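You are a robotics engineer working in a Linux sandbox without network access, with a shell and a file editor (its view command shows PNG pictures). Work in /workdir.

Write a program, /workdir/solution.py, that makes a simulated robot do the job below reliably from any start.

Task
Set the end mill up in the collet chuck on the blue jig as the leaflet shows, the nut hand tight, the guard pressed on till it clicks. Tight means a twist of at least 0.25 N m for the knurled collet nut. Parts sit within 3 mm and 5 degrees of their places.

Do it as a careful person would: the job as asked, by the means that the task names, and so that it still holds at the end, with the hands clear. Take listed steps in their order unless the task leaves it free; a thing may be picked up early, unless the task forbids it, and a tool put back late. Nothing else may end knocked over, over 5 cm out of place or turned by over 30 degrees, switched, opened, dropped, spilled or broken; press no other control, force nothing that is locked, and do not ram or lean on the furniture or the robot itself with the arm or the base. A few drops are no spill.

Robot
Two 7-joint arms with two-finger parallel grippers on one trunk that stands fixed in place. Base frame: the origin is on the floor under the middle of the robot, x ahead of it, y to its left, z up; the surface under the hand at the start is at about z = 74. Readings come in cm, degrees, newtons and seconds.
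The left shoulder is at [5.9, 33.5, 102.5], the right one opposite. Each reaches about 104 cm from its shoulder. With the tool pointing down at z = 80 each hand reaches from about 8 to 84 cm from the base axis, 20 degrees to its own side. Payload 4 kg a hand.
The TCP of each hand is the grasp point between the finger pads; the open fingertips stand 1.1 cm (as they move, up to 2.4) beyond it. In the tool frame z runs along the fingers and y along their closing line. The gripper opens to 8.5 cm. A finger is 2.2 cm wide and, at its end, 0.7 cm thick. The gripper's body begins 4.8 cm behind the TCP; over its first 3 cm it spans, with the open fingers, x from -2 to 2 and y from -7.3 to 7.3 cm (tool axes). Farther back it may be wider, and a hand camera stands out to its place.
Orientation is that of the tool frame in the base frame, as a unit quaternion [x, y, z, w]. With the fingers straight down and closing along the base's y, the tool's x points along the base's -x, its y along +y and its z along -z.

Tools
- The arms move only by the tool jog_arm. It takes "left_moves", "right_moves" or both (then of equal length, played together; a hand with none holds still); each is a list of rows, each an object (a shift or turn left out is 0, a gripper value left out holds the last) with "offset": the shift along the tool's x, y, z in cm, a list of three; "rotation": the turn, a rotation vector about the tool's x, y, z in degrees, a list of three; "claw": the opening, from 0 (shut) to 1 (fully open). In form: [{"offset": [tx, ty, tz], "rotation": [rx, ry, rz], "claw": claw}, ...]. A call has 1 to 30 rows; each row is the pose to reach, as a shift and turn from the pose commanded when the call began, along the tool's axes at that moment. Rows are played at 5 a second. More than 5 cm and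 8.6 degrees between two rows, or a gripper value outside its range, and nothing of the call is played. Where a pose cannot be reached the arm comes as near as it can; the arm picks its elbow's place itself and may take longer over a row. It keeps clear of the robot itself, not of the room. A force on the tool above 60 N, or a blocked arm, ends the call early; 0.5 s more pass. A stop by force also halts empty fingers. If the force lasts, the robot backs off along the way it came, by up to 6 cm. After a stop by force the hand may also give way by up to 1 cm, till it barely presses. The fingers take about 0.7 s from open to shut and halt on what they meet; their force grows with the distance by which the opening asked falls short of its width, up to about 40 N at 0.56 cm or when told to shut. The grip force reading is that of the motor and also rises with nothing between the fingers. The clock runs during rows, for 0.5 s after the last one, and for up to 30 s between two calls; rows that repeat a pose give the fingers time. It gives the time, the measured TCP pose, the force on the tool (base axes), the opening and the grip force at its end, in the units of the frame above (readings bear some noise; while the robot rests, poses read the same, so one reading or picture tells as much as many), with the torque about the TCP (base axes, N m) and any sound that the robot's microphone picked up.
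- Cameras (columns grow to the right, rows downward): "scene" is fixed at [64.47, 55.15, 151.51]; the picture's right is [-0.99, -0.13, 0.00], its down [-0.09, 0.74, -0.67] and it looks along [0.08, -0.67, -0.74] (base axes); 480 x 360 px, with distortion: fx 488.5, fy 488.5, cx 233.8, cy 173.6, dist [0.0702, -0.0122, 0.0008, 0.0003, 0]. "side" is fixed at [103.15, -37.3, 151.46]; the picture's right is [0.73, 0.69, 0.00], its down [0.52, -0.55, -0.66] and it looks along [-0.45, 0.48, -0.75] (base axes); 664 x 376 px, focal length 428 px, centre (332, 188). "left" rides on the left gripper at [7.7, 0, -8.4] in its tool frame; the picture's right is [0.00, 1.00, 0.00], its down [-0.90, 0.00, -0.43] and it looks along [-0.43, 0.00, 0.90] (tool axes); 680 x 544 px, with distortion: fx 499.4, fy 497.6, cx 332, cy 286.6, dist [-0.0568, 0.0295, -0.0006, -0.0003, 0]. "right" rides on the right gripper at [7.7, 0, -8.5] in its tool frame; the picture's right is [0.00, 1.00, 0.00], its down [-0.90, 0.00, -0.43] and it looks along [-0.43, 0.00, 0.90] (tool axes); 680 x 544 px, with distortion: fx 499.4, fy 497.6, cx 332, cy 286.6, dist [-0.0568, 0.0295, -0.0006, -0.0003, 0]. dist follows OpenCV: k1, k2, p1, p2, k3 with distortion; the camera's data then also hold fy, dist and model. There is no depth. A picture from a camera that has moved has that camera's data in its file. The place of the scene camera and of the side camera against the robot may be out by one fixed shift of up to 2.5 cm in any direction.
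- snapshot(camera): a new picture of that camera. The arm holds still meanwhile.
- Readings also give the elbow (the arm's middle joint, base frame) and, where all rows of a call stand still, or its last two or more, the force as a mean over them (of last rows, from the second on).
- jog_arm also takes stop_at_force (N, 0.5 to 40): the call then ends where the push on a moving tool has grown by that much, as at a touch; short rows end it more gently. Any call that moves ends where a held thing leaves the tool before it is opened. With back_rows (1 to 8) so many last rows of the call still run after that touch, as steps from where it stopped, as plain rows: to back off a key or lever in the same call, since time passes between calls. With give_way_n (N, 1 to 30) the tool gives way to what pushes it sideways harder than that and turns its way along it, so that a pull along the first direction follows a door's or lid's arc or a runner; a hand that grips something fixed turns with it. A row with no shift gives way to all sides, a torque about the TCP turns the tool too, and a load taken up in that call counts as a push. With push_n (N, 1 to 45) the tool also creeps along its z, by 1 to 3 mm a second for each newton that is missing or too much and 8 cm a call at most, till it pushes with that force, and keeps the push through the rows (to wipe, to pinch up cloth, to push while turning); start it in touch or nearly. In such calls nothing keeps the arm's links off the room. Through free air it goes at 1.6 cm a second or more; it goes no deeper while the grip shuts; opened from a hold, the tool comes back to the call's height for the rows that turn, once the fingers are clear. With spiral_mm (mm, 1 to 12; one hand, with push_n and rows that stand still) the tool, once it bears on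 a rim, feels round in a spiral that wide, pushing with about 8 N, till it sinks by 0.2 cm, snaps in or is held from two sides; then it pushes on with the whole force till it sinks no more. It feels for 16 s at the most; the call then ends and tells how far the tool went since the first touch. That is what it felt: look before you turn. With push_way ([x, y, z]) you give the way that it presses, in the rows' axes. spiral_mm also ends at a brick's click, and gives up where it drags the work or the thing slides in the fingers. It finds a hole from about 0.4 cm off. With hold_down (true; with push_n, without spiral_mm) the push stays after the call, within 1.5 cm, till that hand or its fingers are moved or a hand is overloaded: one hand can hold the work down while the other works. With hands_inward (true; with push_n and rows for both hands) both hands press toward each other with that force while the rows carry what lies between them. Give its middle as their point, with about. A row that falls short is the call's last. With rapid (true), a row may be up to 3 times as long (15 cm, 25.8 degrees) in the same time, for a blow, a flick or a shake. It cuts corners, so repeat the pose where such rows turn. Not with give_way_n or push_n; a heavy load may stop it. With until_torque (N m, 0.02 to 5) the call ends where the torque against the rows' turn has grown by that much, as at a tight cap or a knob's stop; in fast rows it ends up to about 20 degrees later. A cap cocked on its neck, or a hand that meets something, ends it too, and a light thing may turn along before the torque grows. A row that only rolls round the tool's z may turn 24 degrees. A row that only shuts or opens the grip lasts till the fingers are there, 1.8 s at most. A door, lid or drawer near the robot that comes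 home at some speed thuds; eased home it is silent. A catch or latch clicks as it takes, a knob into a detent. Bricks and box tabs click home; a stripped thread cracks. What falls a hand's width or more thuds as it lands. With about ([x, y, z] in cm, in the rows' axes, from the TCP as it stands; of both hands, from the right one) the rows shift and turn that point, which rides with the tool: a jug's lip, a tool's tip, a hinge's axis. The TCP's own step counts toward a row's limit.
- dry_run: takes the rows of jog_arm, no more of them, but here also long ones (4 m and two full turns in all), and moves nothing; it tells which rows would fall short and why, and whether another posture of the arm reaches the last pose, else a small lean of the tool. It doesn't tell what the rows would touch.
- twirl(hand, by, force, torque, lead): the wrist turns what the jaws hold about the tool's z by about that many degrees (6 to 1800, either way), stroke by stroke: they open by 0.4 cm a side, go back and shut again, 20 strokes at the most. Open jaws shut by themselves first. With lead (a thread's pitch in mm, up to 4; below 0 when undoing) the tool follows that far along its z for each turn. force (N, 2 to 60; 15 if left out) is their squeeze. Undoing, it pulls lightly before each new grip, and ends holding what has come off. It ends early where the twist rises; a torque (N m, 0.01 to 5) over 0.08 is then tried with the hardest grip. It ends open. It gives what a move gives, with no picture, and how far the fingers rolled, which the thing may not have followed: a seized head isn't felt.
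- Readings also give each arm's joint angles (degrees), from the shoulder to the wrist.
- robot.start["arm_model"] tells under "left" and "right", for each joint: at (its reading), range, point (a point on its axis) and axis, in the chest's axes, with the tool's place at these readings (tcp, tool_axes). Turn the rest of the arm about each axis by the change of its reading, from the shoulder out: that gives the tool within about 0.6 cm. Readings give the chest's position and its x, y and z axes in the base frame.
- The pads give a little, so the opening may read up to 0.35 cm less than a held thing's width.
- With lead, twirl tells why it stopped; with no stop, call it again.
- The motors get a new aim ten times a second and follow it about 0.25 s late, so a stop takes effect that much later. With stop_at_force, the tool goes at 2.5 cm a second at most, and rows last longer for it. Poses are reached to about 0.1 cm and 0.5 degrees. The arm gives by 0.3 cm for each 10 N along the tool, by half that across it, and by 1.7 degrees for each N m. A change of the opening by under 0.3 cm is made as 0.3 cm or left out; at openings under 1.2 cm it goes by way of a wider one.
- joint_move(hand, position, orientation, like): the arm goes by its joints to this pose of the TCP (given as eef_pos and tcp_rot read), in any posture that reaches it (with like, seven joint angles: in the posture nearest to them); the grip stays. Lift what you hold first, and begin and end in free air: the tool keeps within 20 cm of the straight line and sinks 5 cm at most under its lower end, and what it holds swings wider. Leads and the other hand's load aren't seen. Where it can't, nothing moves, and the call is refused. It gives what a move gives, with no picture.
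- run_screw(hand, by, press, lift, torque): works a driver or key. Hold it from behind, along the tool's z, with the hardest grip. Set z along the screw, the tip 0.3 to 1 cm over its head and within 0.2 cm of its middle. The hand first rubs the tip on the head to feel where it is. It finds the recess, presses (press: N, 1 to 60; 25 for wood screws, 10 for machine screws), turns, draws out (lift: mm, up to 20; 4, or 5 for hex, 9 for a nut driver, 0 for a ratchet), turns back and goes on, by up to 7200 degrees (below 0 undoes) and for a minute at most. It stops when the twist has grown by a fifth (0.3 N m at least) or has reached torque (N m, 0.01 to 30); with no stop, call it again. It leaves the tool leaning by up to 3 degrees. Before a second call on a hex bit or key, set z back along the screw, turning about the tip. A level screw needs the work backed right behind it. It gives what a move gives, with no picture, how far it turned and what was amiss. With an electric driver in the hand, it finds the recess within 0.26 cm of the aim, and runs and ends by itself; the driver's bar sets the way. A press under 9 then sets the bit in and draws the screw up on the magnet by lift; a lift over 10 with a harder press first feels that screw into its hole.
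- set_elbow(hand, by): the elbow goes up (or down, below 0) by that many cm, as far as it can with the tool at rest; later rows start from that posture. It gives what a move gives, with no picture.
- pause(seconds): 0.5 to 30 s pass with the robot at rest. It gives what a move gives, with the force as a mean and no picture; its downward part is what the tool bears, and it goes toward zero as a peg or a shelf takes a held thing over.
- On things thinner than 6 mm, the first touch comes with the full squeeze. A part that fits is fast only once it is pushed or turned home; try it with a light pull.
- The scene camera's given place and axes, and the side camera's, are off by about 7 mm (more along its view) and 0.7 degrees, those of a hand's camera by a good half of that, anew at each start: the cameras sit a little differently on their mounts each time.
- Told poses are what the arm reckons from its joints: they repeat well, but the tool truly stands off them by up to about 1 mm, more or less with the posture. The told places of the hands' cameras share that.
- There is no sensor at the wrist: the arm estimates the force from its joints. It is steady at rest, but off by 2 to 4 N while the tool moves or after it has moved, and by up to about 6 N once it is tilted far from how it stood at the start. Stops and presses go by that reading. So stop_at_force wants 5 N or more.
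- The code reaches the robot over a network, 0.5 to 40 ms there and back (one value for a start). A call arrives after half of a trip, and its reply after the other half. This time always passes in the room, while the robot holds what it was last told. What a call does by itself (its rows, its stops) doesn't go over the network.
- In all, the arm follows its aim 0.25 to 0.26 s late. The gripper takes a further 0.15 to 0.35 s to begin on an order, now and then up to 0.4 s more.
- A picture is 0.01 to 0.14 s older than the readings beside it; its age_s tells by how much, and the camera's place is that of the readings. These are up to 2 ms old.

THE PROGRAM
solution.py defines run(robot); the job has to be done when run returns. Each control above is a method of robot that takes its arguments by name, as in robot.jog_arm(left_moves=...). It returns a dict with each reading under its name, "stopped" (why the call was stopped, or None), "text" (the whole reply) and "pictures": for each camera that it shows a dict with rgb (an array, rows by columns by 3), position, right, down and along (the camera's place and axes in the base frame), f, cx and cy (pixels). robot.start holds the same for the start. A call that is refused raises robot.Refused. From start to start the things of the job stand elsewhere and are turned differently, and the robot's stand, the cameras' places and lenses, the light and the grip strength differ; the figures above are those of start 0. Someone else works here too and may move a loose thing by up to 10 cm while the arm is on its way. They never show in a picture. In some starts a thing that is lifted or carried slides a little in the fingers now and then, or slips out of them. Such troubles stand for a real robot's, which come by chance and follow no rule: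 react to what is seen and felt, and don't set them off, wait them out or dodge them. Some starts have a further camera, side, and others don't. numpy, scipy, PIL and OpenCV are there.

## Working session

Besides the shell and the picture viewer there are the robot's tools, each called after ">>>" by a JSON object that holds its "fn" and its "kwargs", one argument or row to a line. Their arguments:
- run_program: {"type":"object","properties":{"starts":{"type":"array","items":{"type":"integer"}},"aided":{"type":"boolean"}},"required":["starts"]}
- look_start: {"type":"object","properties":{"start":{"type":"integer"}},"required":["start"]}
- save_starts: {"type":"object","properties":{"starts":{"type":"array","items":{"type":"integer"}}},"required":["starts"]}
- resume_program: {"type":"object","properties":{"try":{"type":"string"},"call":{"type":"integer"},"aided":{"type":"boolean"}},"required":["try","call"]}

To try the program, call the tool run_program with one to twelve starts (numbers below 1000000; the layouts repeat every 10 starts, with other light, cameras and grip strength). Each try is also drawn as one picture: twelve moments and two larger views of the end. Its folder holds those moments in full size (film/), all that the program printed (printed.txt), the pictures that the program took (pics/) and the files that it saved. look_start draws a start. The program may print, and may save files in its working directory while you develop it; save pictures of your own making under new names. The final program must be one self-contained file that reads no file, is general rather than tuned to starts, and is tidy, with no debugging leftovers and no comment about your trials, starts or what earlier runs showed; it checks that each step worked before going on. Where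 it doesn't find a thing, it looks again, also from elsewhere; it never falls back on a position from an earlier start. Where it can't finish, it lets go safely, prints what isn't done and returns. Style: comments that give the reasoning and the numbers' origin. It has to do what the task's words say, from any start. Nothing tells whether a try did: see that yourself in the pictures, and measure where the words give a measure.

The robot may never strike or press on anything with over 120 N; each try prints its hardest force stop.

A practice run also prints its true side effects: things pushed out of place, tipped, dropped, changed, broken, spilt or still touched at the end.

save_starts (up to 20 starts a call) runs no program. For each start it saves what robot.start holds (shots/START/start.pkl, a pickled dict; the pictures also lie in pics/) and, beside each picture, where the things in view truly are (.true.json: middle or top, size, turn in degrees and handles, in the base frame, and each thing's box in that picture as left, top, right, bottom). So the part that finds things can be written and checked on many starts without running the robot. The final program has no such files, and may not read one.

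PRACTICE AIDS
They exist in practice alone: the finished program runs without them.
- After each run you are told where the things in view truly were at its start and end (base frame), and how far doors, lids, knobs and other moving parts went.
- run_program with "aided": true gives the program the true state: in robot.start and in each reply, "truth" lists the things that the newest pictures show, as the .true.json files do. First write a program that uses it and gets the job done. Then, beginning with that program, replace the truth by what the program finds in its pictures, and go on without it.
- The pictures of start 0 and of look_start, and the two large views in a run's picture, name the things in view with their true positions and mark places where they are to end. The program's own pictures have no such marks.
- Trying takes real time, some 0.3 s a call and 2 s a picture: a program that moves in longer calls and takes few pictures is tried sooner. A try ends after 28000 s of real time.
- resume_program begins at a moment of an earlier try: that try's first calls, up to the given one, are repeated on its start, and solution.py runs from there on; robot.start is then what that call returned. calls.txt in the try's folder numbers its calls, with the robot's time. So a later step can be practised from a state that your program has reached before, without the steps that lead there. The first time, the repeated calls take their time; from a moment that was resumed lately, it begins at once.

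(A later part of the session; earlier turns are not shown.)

>>> {"fn": "run_program", "kwargs": {
  "starts": [11,12,13,14,15,16,17,18,19,20],
  "aided": true
}}

```text
start 11: the program ran to its end; ended at 654 s after 285 calls; force stops 0; side effects: none; picture: runs/026_start11/film.png
truly, at the start (base frame, cm): taper holder middle [73.4, 25.1, 81.8], turned -70.0 degrees; collet middle [69.5, -16.3, 77.3], turned -78.0 degrees; long end mill middle [70.7, -22.2, 78.8], turned -78.0 degrees; knurled collet nut middle [57.8, -5.0, 75.3], turned -102.0 degrees; tip guard middle [71.9, -28.1, 77.2], turned -78.0 degrees; collet block middle [70.7, -22.2, 75.3], turned -78.0 degrees
truly, at the end (base frame, cm): taper holder middle [73.0, 2.0, 81.8], turned -89.0 degrees; collet middle [72.9, 2.0, 87.1], turned 1.0 degrees; long end mill middle [72.9, 2.0, 89.6], turned -75.0 degrees; knurled collet nut middle [73.0, 2.0, 88.1], turned -73.0 degrees; tip guard middle [72.9, 2.0, 92.7], turned -81.0 degrees; holder stand middle [73.3, 25.2, 78.4], turned -105.0 degrees; collet block middle [70.6, -22.2, 75.3], turned -78.0 degrees; leaflet middle [96.0, 15.3, 87.3], turned -96.0 degrees
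[130] To put the nut in place: the nut slipped out of the fingers.
[285] Done.

start 12: the program ran to its end; ended at 578 s after 256 calls; force stops 0; side effects: none; picture: runs/026_start12/film.png
truly, at the start (base frame, cm): taper holder middle [61.9, 11.6, 81.8], turned -78.0 degrees; collet middle [73.5, -10.9, 77.3], turned -96.0 degrees; long end mill middle [72.9, -16.9, 78.8], turned -96.0 degrees; knurled collet nut middle [65.1, -18.5, 75.3], turned -63.0 degrees; tip guard middle [72.4, -22.9, 77.2], turned -96.0 degrees; holder stand middle [61.9, 11.6, 78.4], turned -113.0 degrees; collet block middle [72.9, -16.9, 75.3], turned -96.0 degrees
truly, at the end (base frame, cm): taper holder middle [73.0, 2.0, 81.8], turned -88.0 degrees; collet middle [73.0, 2.0, 87.1], turned -119.0 degrees; long end mill middle [73.0, 2.0, 89.6], turned -94.0 degrees; knurled collet nut middle [73.0, 2.0, 88.1], turned -24.0 degrees; tip guard middle [73.0, 2.0, 92.7], turned -95.0 degrees; holder stand middle [61.7, 11.6, 78.4], turned -113.0 degrees; collet block middle [72.9, -16.9, 75.3], turned -95.0 degrees
[256] Done.

start 13: the program ran to its end; ended at 558 s after 244 calls; force stops 0; side effects: none; picture: runs/026_start13/film.png
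truly, at the start (base frame, cm): taper holder middle [59.3, 8.9, 81.8], turned -52.0 degrees; collet middle [75.5, -14.8, 77.3], turned -99.0 degrees; long end mill middle [74.6, -20.7, 78.8], turned -99.0 degrees; knurled collet nut middle [65.1, -7.9, 75.3], turned -117.0 degrees; tip guard middle [73.6, -26.6, 77.2], turned -99.0 degrees; holder stand middle [59.3, 8.9, 78.4], turned -87.0 degrees
truly, at the end (base frame, cm): taper holder middle [73.0, 1.9, 81.8], turned -90.0 degrees; collet middle [73.0, 1.9, 87.1], turned -106.0 degrees; long end mill middle [73.0, 1.9, 89.6], turned -99.0 degrees; knurled collet nut middle [73.0, 1.9, 88.1], turned -131.0 degrees; tip guard middle [73.0, 1.9, 92.7], turned -88.0 degrees; holder stand middle [59.2, 9.0, 78.4], turned -87.0 degrees; collet block middle [74.5, -20.7, 75.3], turned -99.0 degrees
[244] Done.

start 14: the program ran to its end; ended at 572 s after 251 calls; force stops 0; side effects: none; picture: runs/026_start14/film.png
truly, at the start (base frame, cm): taper holder middle [71.7, 22.3, 81.8], turned -89.0 degrees; collet middle [70.7, -13.5, 77.3], turned -98.0 degrees; long end mill middle [69.9, -19.4, 78.8], turned -98.0 degrees; knurled collet nut middle [62.1, -22.7, 75.3], turned -81.0 degrees; tip guard middle [69.1, -25.4, 77.2], turned -98.0 degrees; collet block middle [69.9, -19.4, 75.3], turned -98.0 degrees
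truly, at the end (base frame, cm): taper holder middle [73.0, 2.0, 81.8], turned -89.0 degrees; collet middle [73.0, 2.0, 87.1], turned -119.0 degrees; long end mill middle [73.1, 2.0, 89.6], turned -97.0 degrees; knurled collet nut middle [73.0, 2.0, 88.1], turned -34.0 degrees; tip guard middle [73.1, 2.0, 92.8], turned -109.0 degrees; holder stand middle [71.6, 22.3, 78.4], turned -124.0 degrees; collet block middle [69.9, -19.6, 75.3], turned -98.0 degrees
[251] Done.

start 15: the program ran to its end; ended at 590 s after 256 calls; force stops 0; side effects: none; picture: runs/026_start15/film.png
truly, at the start (base frame, cm): taper holder middle [60.3, 9.2, 81.8], turned -76.0 degrees; collet middle [71.1, -17.0, 77.3], turned -60.0 degrees; long end mill middle [74.1, -22.2, 78.8], turned -60.0 degrees; knurled collet nut middle [60.9, -13.2, 75.3], turned -106.0 degrees; tip guard middle [77.1, -27.4, 77.2], turned -60.0 degrees; holder stand middle [60.3, 9.2, 78.4], turned -111.0 degrees; collet block middle [74.1, -22.2, 75.3], turned -60.0 degrees
truly, at the end (base frame, cm): taper holder middle [73.0, 2.0, 81.8], turned -89.0 degrees; collet middle [73.0, 1.9, 87.1], turned 1.0 degrees; long end mill middle [73.0, 1.9, 89.6], turned -49.0 degrees; knurled collet nut middle [73.0, 2.0, 88.1], turned -67.0 degrees; tip guard middle [73.0, 1.9, 92.7], turned -50.0 degrees; holder stand middle [60.2, 9.2, 78.4], turned -111.0 degrees; collet block middle [74.0, -22.2, 75.3], turned -60.0 degrees
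[256] Done.

start 16: the program ran to its end; ended at 564 s after 250 calls; force stops 0; side effects: none; picture: runs/026_start16/film.png
truly, at the start (base frame, cm): taper holder middle [59.8, 10.0, 81.8], turned -61.0 degrees; collet middle [71.9, -20.1, 77.3], turned -87.0 degrees; long end mill middle [72.2, -26.1, 78.8], turned -87.0 degrees; knurled collet nut middle [63.5, -18.1, 75.3], turned -114.0 degrees; tip guard middle [72.5, -32.1, 77.2], turned -87.0 degrees; holder stand middle [59.8, 10.0, 78.4], turned -96.0 degrees; collet block middle [72.2, -26.1, 75.3], turned -87.0 degrees
truly, at the end (base frame, cm): taper holder middle [73.0, 2.0, 81.8], turned -89.0 degrees; collet middle [73.0, 2.0, 87.1], turned 1.0 degrees; long end mill middle [73.0, 2.0, 89.6], turned -79.0 degrees; knurled collet nut middle [73.0, 2.0, 88.1], turned -82.0 degrees; tip guard middle [73.0, 2.0, 92.8], turned -77.0 degrees; collet block middle [72.2, -26.1, 75.3], turned -87.0 degrees; holder stand middle [59.6, 10.0, 78.4], turned -96.0 degrees; leaflet middle [89.1, 14.4, 87.3], turned -74.0 degrees
[250] Done.

start 17: the program ran to its end; ended at 584 s after 251 calls; force stops 0; side effects: none; picture: runs/026_start17/film.png
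truly, at the start (base frame, cm): taper holder middle [68.9, 16.4, 81.8], turned -74.0 degrees; collet middle [69.4, -20.4, 77.3], turned -64.0 degrees; long end mill middle [72.1, -25.8, 78.8], turned -64.0 degrees; knurled collet nut middle [68.1, -11.4, 75.3], turned -129.0 degrees; tip guard middle [74.7, -31.2, 77.2], turned -64.0 degrees; holder stand middle [68.9, 16.4, 78.4], turned -109.0 degrees; collet block middle [72.1, -25.8, 75.3], turned -64.0 degrees
truly, at the end (base frame, cm): taper holder middle [73.0, 2.0, 81.8], turned -88.0 degrees; collet middle [73.0, 2.0, 87.1], turned 1.0 degrees; long end mill middle [73.0, 2.0, 89.6], turned -53.0 degrees; knurled collet nut middle [73.0, 2.0, 88.1], turned -163.0 degrees; tip guard middle [73.0, 2.0, 92.7], turned -44.0 degrees; holder stand middle [68.8, 16.4, 78.4], turned -109.0 degrees; collet block middle [72.0, -25.8, 75.3], turned -64.0 degrees
[251] Done.

start 18: the program ran to its end; ended at 588 s after 272 calls; force stops 0; side effects: none; picture: runs/026_start18/film.png
truly, at the start (base frame, cm): taper holder middle [63.8, 19.0, 81.8], turned -46.0 degrees; collet middle [71.0, -13.8, 77.3], turned -98.0 degrees; long end mill middle [70.1, -19.7, 78.8], turned -98.0 degrees; knurled collet nut middle [56.5, -14.6, 75.3], turned -81.0 degrees; tip guard middle [69.3, -25.7, 77.2], turned -98.0 degrees; holder stand middle [63.8, 19.0, 78.4], turned -81.0 degrees
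truly, at the end (base frame, cm): taper holder middle [73.0, 2.0, 81.8], turned -88.0 degrees; collet middle [73.0, 2.0, 87.1], turned -119.0 degrees; long end mill middle [73.0, 2.0, 89.6], turned -96.0 degrees; knurled collet nut middle [73.0, 2.0, 88.1], turned -48.0 degrees; tip guard middle [73.0, 2.0, 92.7], turned -109.0 degrees; holder stand middle [63.7, 19.0, 78.4], turned -81.0 degrees; collet block middle [70.1, -19.7, 75.3], turned -98.0 degrees
[272] Done.

start 19: the program ran to its end; ended at 565 s after 247 calls; force stops 0; side effects: none; picture: runs/026_start19/film.png
truly, at the start (base frame, cm): taper holder middle [60.8, 16.1, 81.8], turned -77.0 degrees; collet middle [73.4, -14.5, 77.3], turned -106.0 degrees; long end mill middle [71.8, -20.3, 78.8], turned -106.0 degrees; knurled collet nut middle [56.0, -6.5, 75.3], turned -89.0 degrees; tip guard middle [70.2, -26.1, 77.2], turned -106.0 degrees; holder stand middle [60.8, 16.1, 78.4], turned -112.0 degrees
truly, at the end (base frame, cm): taper holder middle [73.0, 1.9, 81.8], turned -89.0 degrees; collet middle [73.0, 1.9, 87.1], turned -114.0 degrees; long end mill middle [73.1, 2.0, 89.6], turned -104.0 degrees; knurled collet nut middle [73.0, 1.9, 88.1], turned -64.0 degrees; tip guard middle [73.1, 2.0, 92.7], turned -105.0 degrees; holder stand middle [60.8, 16.2, 78.4], turned -112.0 degrees; collet block middle [71.6, -20.3, 75.3], turned -106.0 degrees
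[247] Done.

start 20: the program ran to its end; ended at 2179 s after 652 calls; force stops 0; side effects: none; picture: runs/026_start20/film.png
truly, at the start (base frame, cm): taper holder middle [74.9, 21.2, 81.8], turned -26.0 degrees; collet middle [68.7, -11.5, 77.3], turned -83.0 degrees; long end mill middle [69.5, -17.4, 78.8], turned -83.0 degrees; knurled collet nut middle [59.6, -6.4, 75.3], turned -118.0 degrees; tip guard middle [70.2, -23.4, 77.2], turned -83.0 degrees; holder stand middle [74.9, 21.2, 78.4], turned -61.0 degrees; collet block middle [69.5, -17.4, 75.3], turned -83.0 degrees
truly, at the end (base frame, cm): taper holder middle [73.0, 2.0, 81.8], turned -90.0 degrees; collet middle [68.5, -7.4, 75.0], turned -59.0 degrees; long end mill middle [69.4, -17.5, 78.8], turned -83.0 degrees; knurled collet nut middle [59.6, -6.4, 75.3], turned -118.0 degrees; tip guard middle [70.2, -23.4, 77.2], turned -83.0 degrees; collet block middle [69.4, -17.5, 75.3], turned -83.0 degrees; holder stand middle [74.8, 21.3, 78.4], turned -61.0 degrees
[78] To put the collet in place: the collet slipped out of the fingers.
[250] To find the collet: the collet is not to be seen.
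[405] To find the collet: the collet is not to be seen.
[534] To find the collet: the collet is not to be seen.
[648] To find the collet: the collet is not to be seen.
[652] Not done: find the collet, put the collet in place, put the mill in place, put the nut in place, tighten the nut, put the guard in place, press the guard on.
```

```bash
cd /workdir && wc -l src/*.py && ls runs | tail -15
```

```text
  114 src/10_head.py
  141 src/20_shapes.py
   64 src/30_things.py
  371 src/40_vision.py
  211 src/50_arm.py
  611 src/60_job.py
 1512 total
023_start7
023_start8
023_start9
024_start6
025_start3
026_start11
026_start12
026_start13
026_start14
026_start15
026_start16
026_start17
026_start18
026_start19
026_start20
```

```bash
cd /workdir && cat src/10_head.py src/20_shapes.py src/30_things.py
```

```text
"""Sets an end mill up in the collet chuck on the blue jig.

Lengths are in cm, angles in degrees, forces in N; poses are 4 x 4 matrices.
"""
import contextlib
import copy
import functools
import itertools
import re
from collections import Counter, namedtuple

import cv2
import numpy as np
from scipy.ndimage import map_coordinates
from scipy.spatial.transform import Rotation

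UP = np.array([0.0, 0.0, 1.0])
TABLE = 74.0                    # height of the table top, as the task gives it
TABLE_FRONT = 48.5              # x of its near edge


class Trouble(Exception):
    """A step did not work out; the message says how."""


# --------------------------------------------------------------------------- poses

def frame(place=(0, 0, 0), axes=np.eye(3)):
    pose = np.eye(4)
    pose[:3, :3], pose[:3, 3] = axes, place
    return pose


def rotation(vector):
    return Rotation.from_rotvec(vector, degrees=True).as_matrix()


def turn_of(axes):
    """The rotation vector of a rotation matrix."""
    return Rotation.from_matrix(axes).as_rotvec(degrees=True)


def unit(vector):
    return vector / (np.linalg.norm(vector, axis=-1, keepdims=True) + 1e-12)


def apply(pose, points):
    return np.asarray(points, float) @ pose[:3, :3].T + pose[:3, 3]


def inverse(pose):
    return frame(-pose[:3, :3].T @ pose[:3, 3], pose[:3, :3].T)


def shifted(pose, by):
    return frame(pose[:3, 3] + by, pose[:3, :3])


def turned(pose, vector, pivot):
    """The pose, turned by a rotation vector about a point (both in the base frame)."""
    turn = rotation(vector)
    return frame(pivot + turn @ (pose[:3, 3] - pivot), turn @ pose[:3, :3])


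def between(first, last, share):
    """The pose that far along the straight way from one pose to another."""
    turn = turn_of(last[:3, :3] @ first[:3, :3].T)
    return frame(first[:3, 3] + share * (last[:3, 3] - first[:3, 3]),
                 rotation(share * turn) @ first[:3, :3])


def apart(first, last):
    """Distance and angle between two poses."""
    step = inverse(first) @ last
    return np.linalg.norm(step[:3, 3]), np.linalg.norm(turn_of(step[:3, :3]))


def swing_to(start, goal):
    """The shortest rotation vector that takes one direction into another."""
    normal = np.cross(start, goal)
    return unit(normal) * np.degrees(np.arctan2(np.linalg.norm(normal), np.dot(start, goal)))


def level(heading):
    return np.array([np.cos(np.radians(heading)), np.sin(np.radians(heading)), 0.0])


def heading_of(vector):
    return np.degrees(np.arctan2(vector[1], vector[0]))


def wrap(angle, period=360):
    return (angle + period / 2) % period - period / 2


def tool_axes(heading, tilt, under=False):
    """Fingers leaning by tilt from straight down toward heading, closing line level, camera on top or under."""
    z = np.sin(np.radians(tilt)) * level(heading) - np.cos(np.radians(tilt)) * UP
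    y = level(heading + (90 if under else -90))
    return np.column_stack([np.cross(y, z), y, z])


def steps(reach, step):
    """Even steps from -reach to reach, through zero."""
    return step * np.arange(-round(reach / step), round(reach / step) + 1)


def grid(*spans):
    """All sums of steps along some directions; a span is (direction, reach, step)."""
    shifts = np.zeros((1, 3))
    for direction, reach, step in spans:
        shifts = (shifts[:, None] + np.outer(steps(reach, step), direction)).reshape(-1, 3)
    return shifts


# --------------------------------------------------------------------------- shapes

class Box:
    def __init__(self, low, high):
        low, high = np.minimum(low, high), np.maximum(low, high)
        self.middle, self.half = (low + high) / 2, (high - low) / 2
        self.radius = np.linalg.norm(self.half)

    def distance(self, points):
        """Signed distance from the surface, negative inside."""
        beyond = np.abs(points - self.middle) - self.half
        return np.linalg.norm(np.maximum(beyond, 0), axis=-1) + np.minimum(beyond.max(-1), 0)

    def skin(self, spacing):
        """Points all over the surface."""
        lines = [np.linspace(-h, h, int(np.ceil(2 * h / spacing)) + 1) for h in self.half]
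        points = np.stack(np.meshgrid(*lines), -1).reshape(-1, 3) + self.middle
        return points[self.distance(points) > -1e-6]


class Turned:
    """A body of revolution about z. The outside and the bore are lists of (z, radius), z rising."""

    def __init__(self, outside, bore=((0, -9),)):
        self.outside, self.bore = np.array(outside, float).T, np.array(bore, float).T
        self.low, self.high = self.outside[0, [0, -1]]
        self.middle = UP * (self.low + self.high) / 2
        self.radius = np.hypot((self.high - self.low) / 2, self.outside[1].max())

    def distance(self, points):
        r, z = np.hypot(points[..., 0], points[..., 1]), points[..., 2]
        across = np.maximum(r - np.interp(z, *self.outside), np.interp(z, *self.bore) - r)
        along = np.maximum(self.low - z, z - self.high)
        return np.hypot(np.maximum(across, 0), np.maximum(along, 0)) + np.minimum(np.maximum(across, along), 0)

    def skin(self, spacing):
        heights = np.linspace(self.low, self.high, int(np.ceil((self.high - self.low) / spacing)) + 1)
        return np.vstack([circle(z, np.interp(z, *self.outside), spacing)[0] for z in heights])


class Slotted(Turned):
    """The holder: its flange has a slot on either side along x, 1.61 wide and down to 1.63 from the axis."""

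    def distance(self, points):
        in_slot = np.minimum(0.805 - abs(points[..., 1]), abs(points[..., 0]) - 1.63)
        return np.maximum(super().distance(points), in_slot)


def circle(z, radius, spacing, middle=(0, 0)):
    """Points on a level circle, and the step from each to the next."""
    count = max(12, int(2 * np.pi * radius / spacing))
    around = np.exp(2j * np.pi * np.arange(count) / count)
    points, onward = complex(*middle) + radius * around, radius * around * 2j * np.pi / count
    return np.c_[points.real, points.imag, np.full(count, z)], np.c_[onward.real, onward.imag, np.zeros(count)]


def line(start, end, spacing):
    start, end = np.array(start, float), np.array(end, float)
    count = max(2, int(np.linalg.norm(end - start) / spacing))
    onward = np.tile((end - start) / count, (count, 1))
    return start + onward * (np.arange(count)[:, None] + 0.5), onward


def rectangle(x, y, z):
    """The four sides of a level rectangle with these half sizes."""
    corners = [(x, y, z), (-x, y, z), (-x, -y, z), (x, -y, z)]
    return list(zip(corners, corners[1:] + corners[:1]))


class Shape:
    """What a thing fills (solids) and the edges that a picture shows of it.

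    rings are (z, radius) or (z, radius, x, y); flanks are (z0, r0, z1, r1), stretches of a round
    side whose outline depends on where it is seen from; lines are pairs of end points.
    """

    def __init__(self, solids, rings=(), flanks=(), lines=(), spacing=0.15):
        self.solids, self.flanks, self.spacing = solids, flanks, spacing
        self.edges = [circle(ring[0], ring[1], spacing, ring[2:] or (0, 0)) for ring in rings]
        self.edges += [line(*ends, spacing) for ends in lines]

    def middle(self):
        return (self.skin.min(0) + self.skin.max(0)) / 2

    def radius(self):
        return np.linalg.norm(self.skin - self.middle, axis=1).max()

    def skin(self):
        """Points all over the surface, closer together on the smaller solids."""
        return np.vstack([solid.skin(min(0.3 + solid.radius / 10, 1.5)) for solid in self.solids])

    def outline(self, eye):
        """Points on the edges as seen from eye (in the shape's frame), and the step along each."""
        edges, away = list(self.edges), np.hypot(eye[0], eye[1])
        for z0, r0, z1, r1 in self.flanks:
            # The line of sight grazes the cone where the cone's radius, carried on to the eye's
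            # height, is the eye's distance from the axis times the cosine of the angle round it.
            cosine = (r0 + (r1 - r0) * (eye[2] - z0) / (z1 - z0)) / max(away, 1e-6)
            for side in (-1, 1) if abs(cosine) < 1 else ():
                outward = level(heading_of(eye) + side * np.degrees(np.arccos(cosine)))
                edges.append(line(r0 * outward + z0 * UP, r1 * outward + z1 * UP, self.spacing))
        points, onward = (np.vstack(column) for column in zip(*edges))
        on_body = np.min([solid.distance(points) for solid in self.solids], 0) < 0.1     # slots cut rings short
        return points[on_body], onward[on_body]


Body = namedtuple("Body", "shape pose")


def hidden(points, eye, bodies):
    """Which of the points the bodies hide from eye."""
    ways = unit(eye - points)
    lengths = np.linalg.norm(eye - points, axis=1) - 2      # a camera's own housing hides nothing
    covered = np.zeros(len(points), bool)
    for shape, pose in bodies:
        starts, local_ways = apply(inverse(pose), points), ways @ pose[:3, :3]
        for solid in shape.solids:
            # Only the stretch of each ray within the solid's bounding ball is sampled.
            nearest = ((solid.middle - starts) * local_ways).sum(1)
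            chord = solid.radius ** 2 - ((solid.middle - starts) ** 2).sum(1) + nearest ** 2
            half = np.sqrt(np.maximum(chord, 0))
            first, last = np.maximum(nearest - half, 0.05), np.minimum(nearest + half, lengths)
            rays = np.flatnonzero((last > first) & ~covered)
            along = first[rays, None] + np.outer((last - first)[rays], np.linspace(0, 1, 28) ** 1.5)
            samples = starts[rays, None] + along[..., None] * local_ways[rays, None]
            covered[rays] = solid.distance(samples).min(1, initial=1) < -0.03
    return covered


def distances(points, bodies):
    """How far each point is from the nearest of the bodies; negative inside one."""
    nearest = np.full(len(points), np.inf)
    for shape, pose in bodies:
        local = apply(inverse(pose), points)
        nearest = np.min([nearest, *(solid.distance(local) for solid in shape.solids)], 0)
    return nearest



# --------------------------------------------------------------------------- the things
# All sizes are measured from pictures. The jig and the racks have their origin in the middle of
# their foot, the parts in the middle of the end that is on top in the chuck.

SCREWS = list(itertools.product((-3.2, 3.2), (-4.8, 4.8)))
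JIG = Shape([Box((-4.47, -5.97, 0), (4.47, 5.97, 1.08)), Turned([(1.1, 3.2), (8.76, 3.2)], [(0, 1.7)]),
             *(Box((-0.7, 1.8 * side, 8.8), (0.7, 3.1 * side, 9.8)) for side in (-1, 1)),       # the keys
             *(Box((x - 0.3, y - 0.3, 1), (x + 0.3, y + 0.3, 1.57)) for x, y in SCREWS)],
            rings=[(8.76, 3.2), (8.76, 1.7)] + [(1.575, 0.2, x, y) for x, y in SCREWS],
            flanks=[(1.5, 3.2, 8.6, 3.2)], lines=rectangle(4.476, 5.972, 1.08))
STAND = Shape([Box((-5, -5, 0), (5, 5, 0.8)), Turned([(0.8, 2.5), (8.8, 2.5)], [(0, 1.6)])],
              flanks=[(1, 2.5, 8.7, 2.5)], lines=rectangle(5, 5, 0.8), spacing=0.25)
BLOCK = Shape([Box((-8.5, -2.5, 0), (8.5, 2.5, 2.6))], lines=rectangle(8.5, 2.5, 2.6), spacing=0.25)

SLOTS = [ends for x, y in itertools.product((-1, 1), (-0.805, 0.805)) for ends in (
    [(1.62 * x, y, -3.2), (2.15 * x, y, -3.2)], [(1.62 * x, y, -3.2), (1.62 * x, 0, -3.2)],
    [(1.62 * x, y, -3.2), (1.62 * x, y, -5.18)],
    [(2.15 * x, y, -3.2), (2.15 * x, y, -3.8)], [(2.15 * x, y, -4.6), (2.15 * x, y, -5.18)])]
HOLDER = Shape([Turned([(-3.2, 1.45), (-0.1, 1.5), (0, 1.38)], [(-0.2, 1.02), (0, 1.16)]),      # nose
                Slotted([(-5.18, 2.29), (-3.2, 2.29)]),                                         # flange
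                Turned([(-10.4, 0.86), (-5.18, 1.6)]), Turned([(-12.3, 0.4), (-10.4, 0.4)])],   # taper, stud
               rings=[(0, 1.38), (0, 1.16), (-0.2, 1.02), (-1.6, 1.5), (-3.2, 2.29), (-5.18, 2.29), (-10.4, 0.86)],
               flanks=[(-3.1, 1.45, -0.1, 1.5), (-10.2, 0.885, -5.2, 1.6), (-11.6, 0.4, -10.5, 0.4)],
               lines=SLOTS, spacing=0.1)
COLLET = Shape([Turned([(-3.8, 0.9), (-3.6, 1), (-0.2, 1), (0, 0.9)],                            # both ends are alike
                       [(-3.8, 0.63), (-3.67, 0.52), (-0.13, 0.52), (0, 0.63)])],
               rings=[(0, 0.9), (0, 0.63), (-0.13, 0.52), (-3.67, 0.52), (-3.8, 0.63), (-3.8, 0.9)],
               flanks=[(-3.6, 1, -0.2, 1)], spacing=0.08)
MILL = Shape([Turned([(-8.9, 0.5), (0, 0.5)])], rings=[(0, 0.5), (-8.9, 0.48)],
             flanks=[(-8.8, 0.5, -3.4, 0.5), (-3.4, 0.47, -0.1, 0.47)], spacing=0.08)
NUT = Shape([Turned([(-2.6, 2.07), (-0.4, 2.07), (0, 1.78)], [(-0.4, 1.58), (-0.39, 0.71)])],
            rings=[(0, 1.78), (0, 0.71), (-0.4, 2.07), (-2.6, 2.07), (-2.6, 1.6)],
            flanks=[(-2.5, 2.09, -0.5, 2.09)], spacing=0.12)
GUARD = Shape([Turned([(-3.6, 0.9), (-0.2, 0.9), (0, 0.76)], [(-3.6, 0.72), (-3.4, 0.52), (-0.41, 0.52), (-0.4, -9)])],
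              rings=[(0, 0.76), (-0.2, 0.9), (-3.6, 0.9), (-3.4, 0.52)], flanks=[(-3.5, 0.9, -0.2, 0.9)], spacing=0.08)

# A hand's camera in the tool frame, as told; its axes are its right, its down and the way it looks.
CAMERA = frame((7.69, 0, -8.475), rotation([0, -25.47, 0]) @ rotation([0, 0, 90]))


def finger_reach(gap):
    """How far the fingertips stand beyond the TCP: they ride on links 5.7 long."""
    return np.sqrt(5.73 ** 2 - (gap / 2 - 0.46) ** 2) - 3.21


@functools.lru_cache(maxsize=None)
def hand_shape(gap):
    """A hand at an opening (rounded by the caller), with the edges of its pads that its camera sees."""
    tip, half, lines = finger_reach(gap), gap / 2, []
    solids = [Turned([(-36, 4.7), (-13.5, 4.7), (-13.4, 4.2), (-8.5, 4.2)]),           # wrist and body
              Box((-3.5, -4, -8.5), (3.5, 4, -6.5)),
              Box((6, -2.2, -8.6), (10, 2.2, -12.5)), Box((-7.3, -2.2, -7.8), (0, 2.2, -12))]   # cameras
    for side in (-1, 1):
        face, strip, back = side * half, side * (half + 0.13), side * (half + 0.64)
        solids += [Box((-1.1, face, tip), (1.1, back, tip - 3.8)),
                   Box((-0.7, back, tip - 0.8), (0.7, side * (half + 1.4), tip - 3.8)),
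                   Box((-1.5, back, tip - 3.8), (1.5, side * (half + 3.1), tip - 5.8)),
                   Box((-2, side * 0.7, tip - 5.8), (2, side * max(half + 3.1, 6.5), -9))]
        lines += [((1.11, y, tip - 3.7), (1.11, y, tip - 0.6)) for y in (strip, back)]
        lines += [((1.11, strip, tip - 3.8), (1.11, back, tip - 3.8)), ((-0.5, face, tip), (0.5, face, tip)),
                  ((-1.11, face, tip - 2.6), (-1.11, face, tip - 0.6)), ((0.8, face, tip + 0.05), (0.8, back, tip + 0.05))]
    return Shape(solids, lines=lines, spacing=0.1)
```

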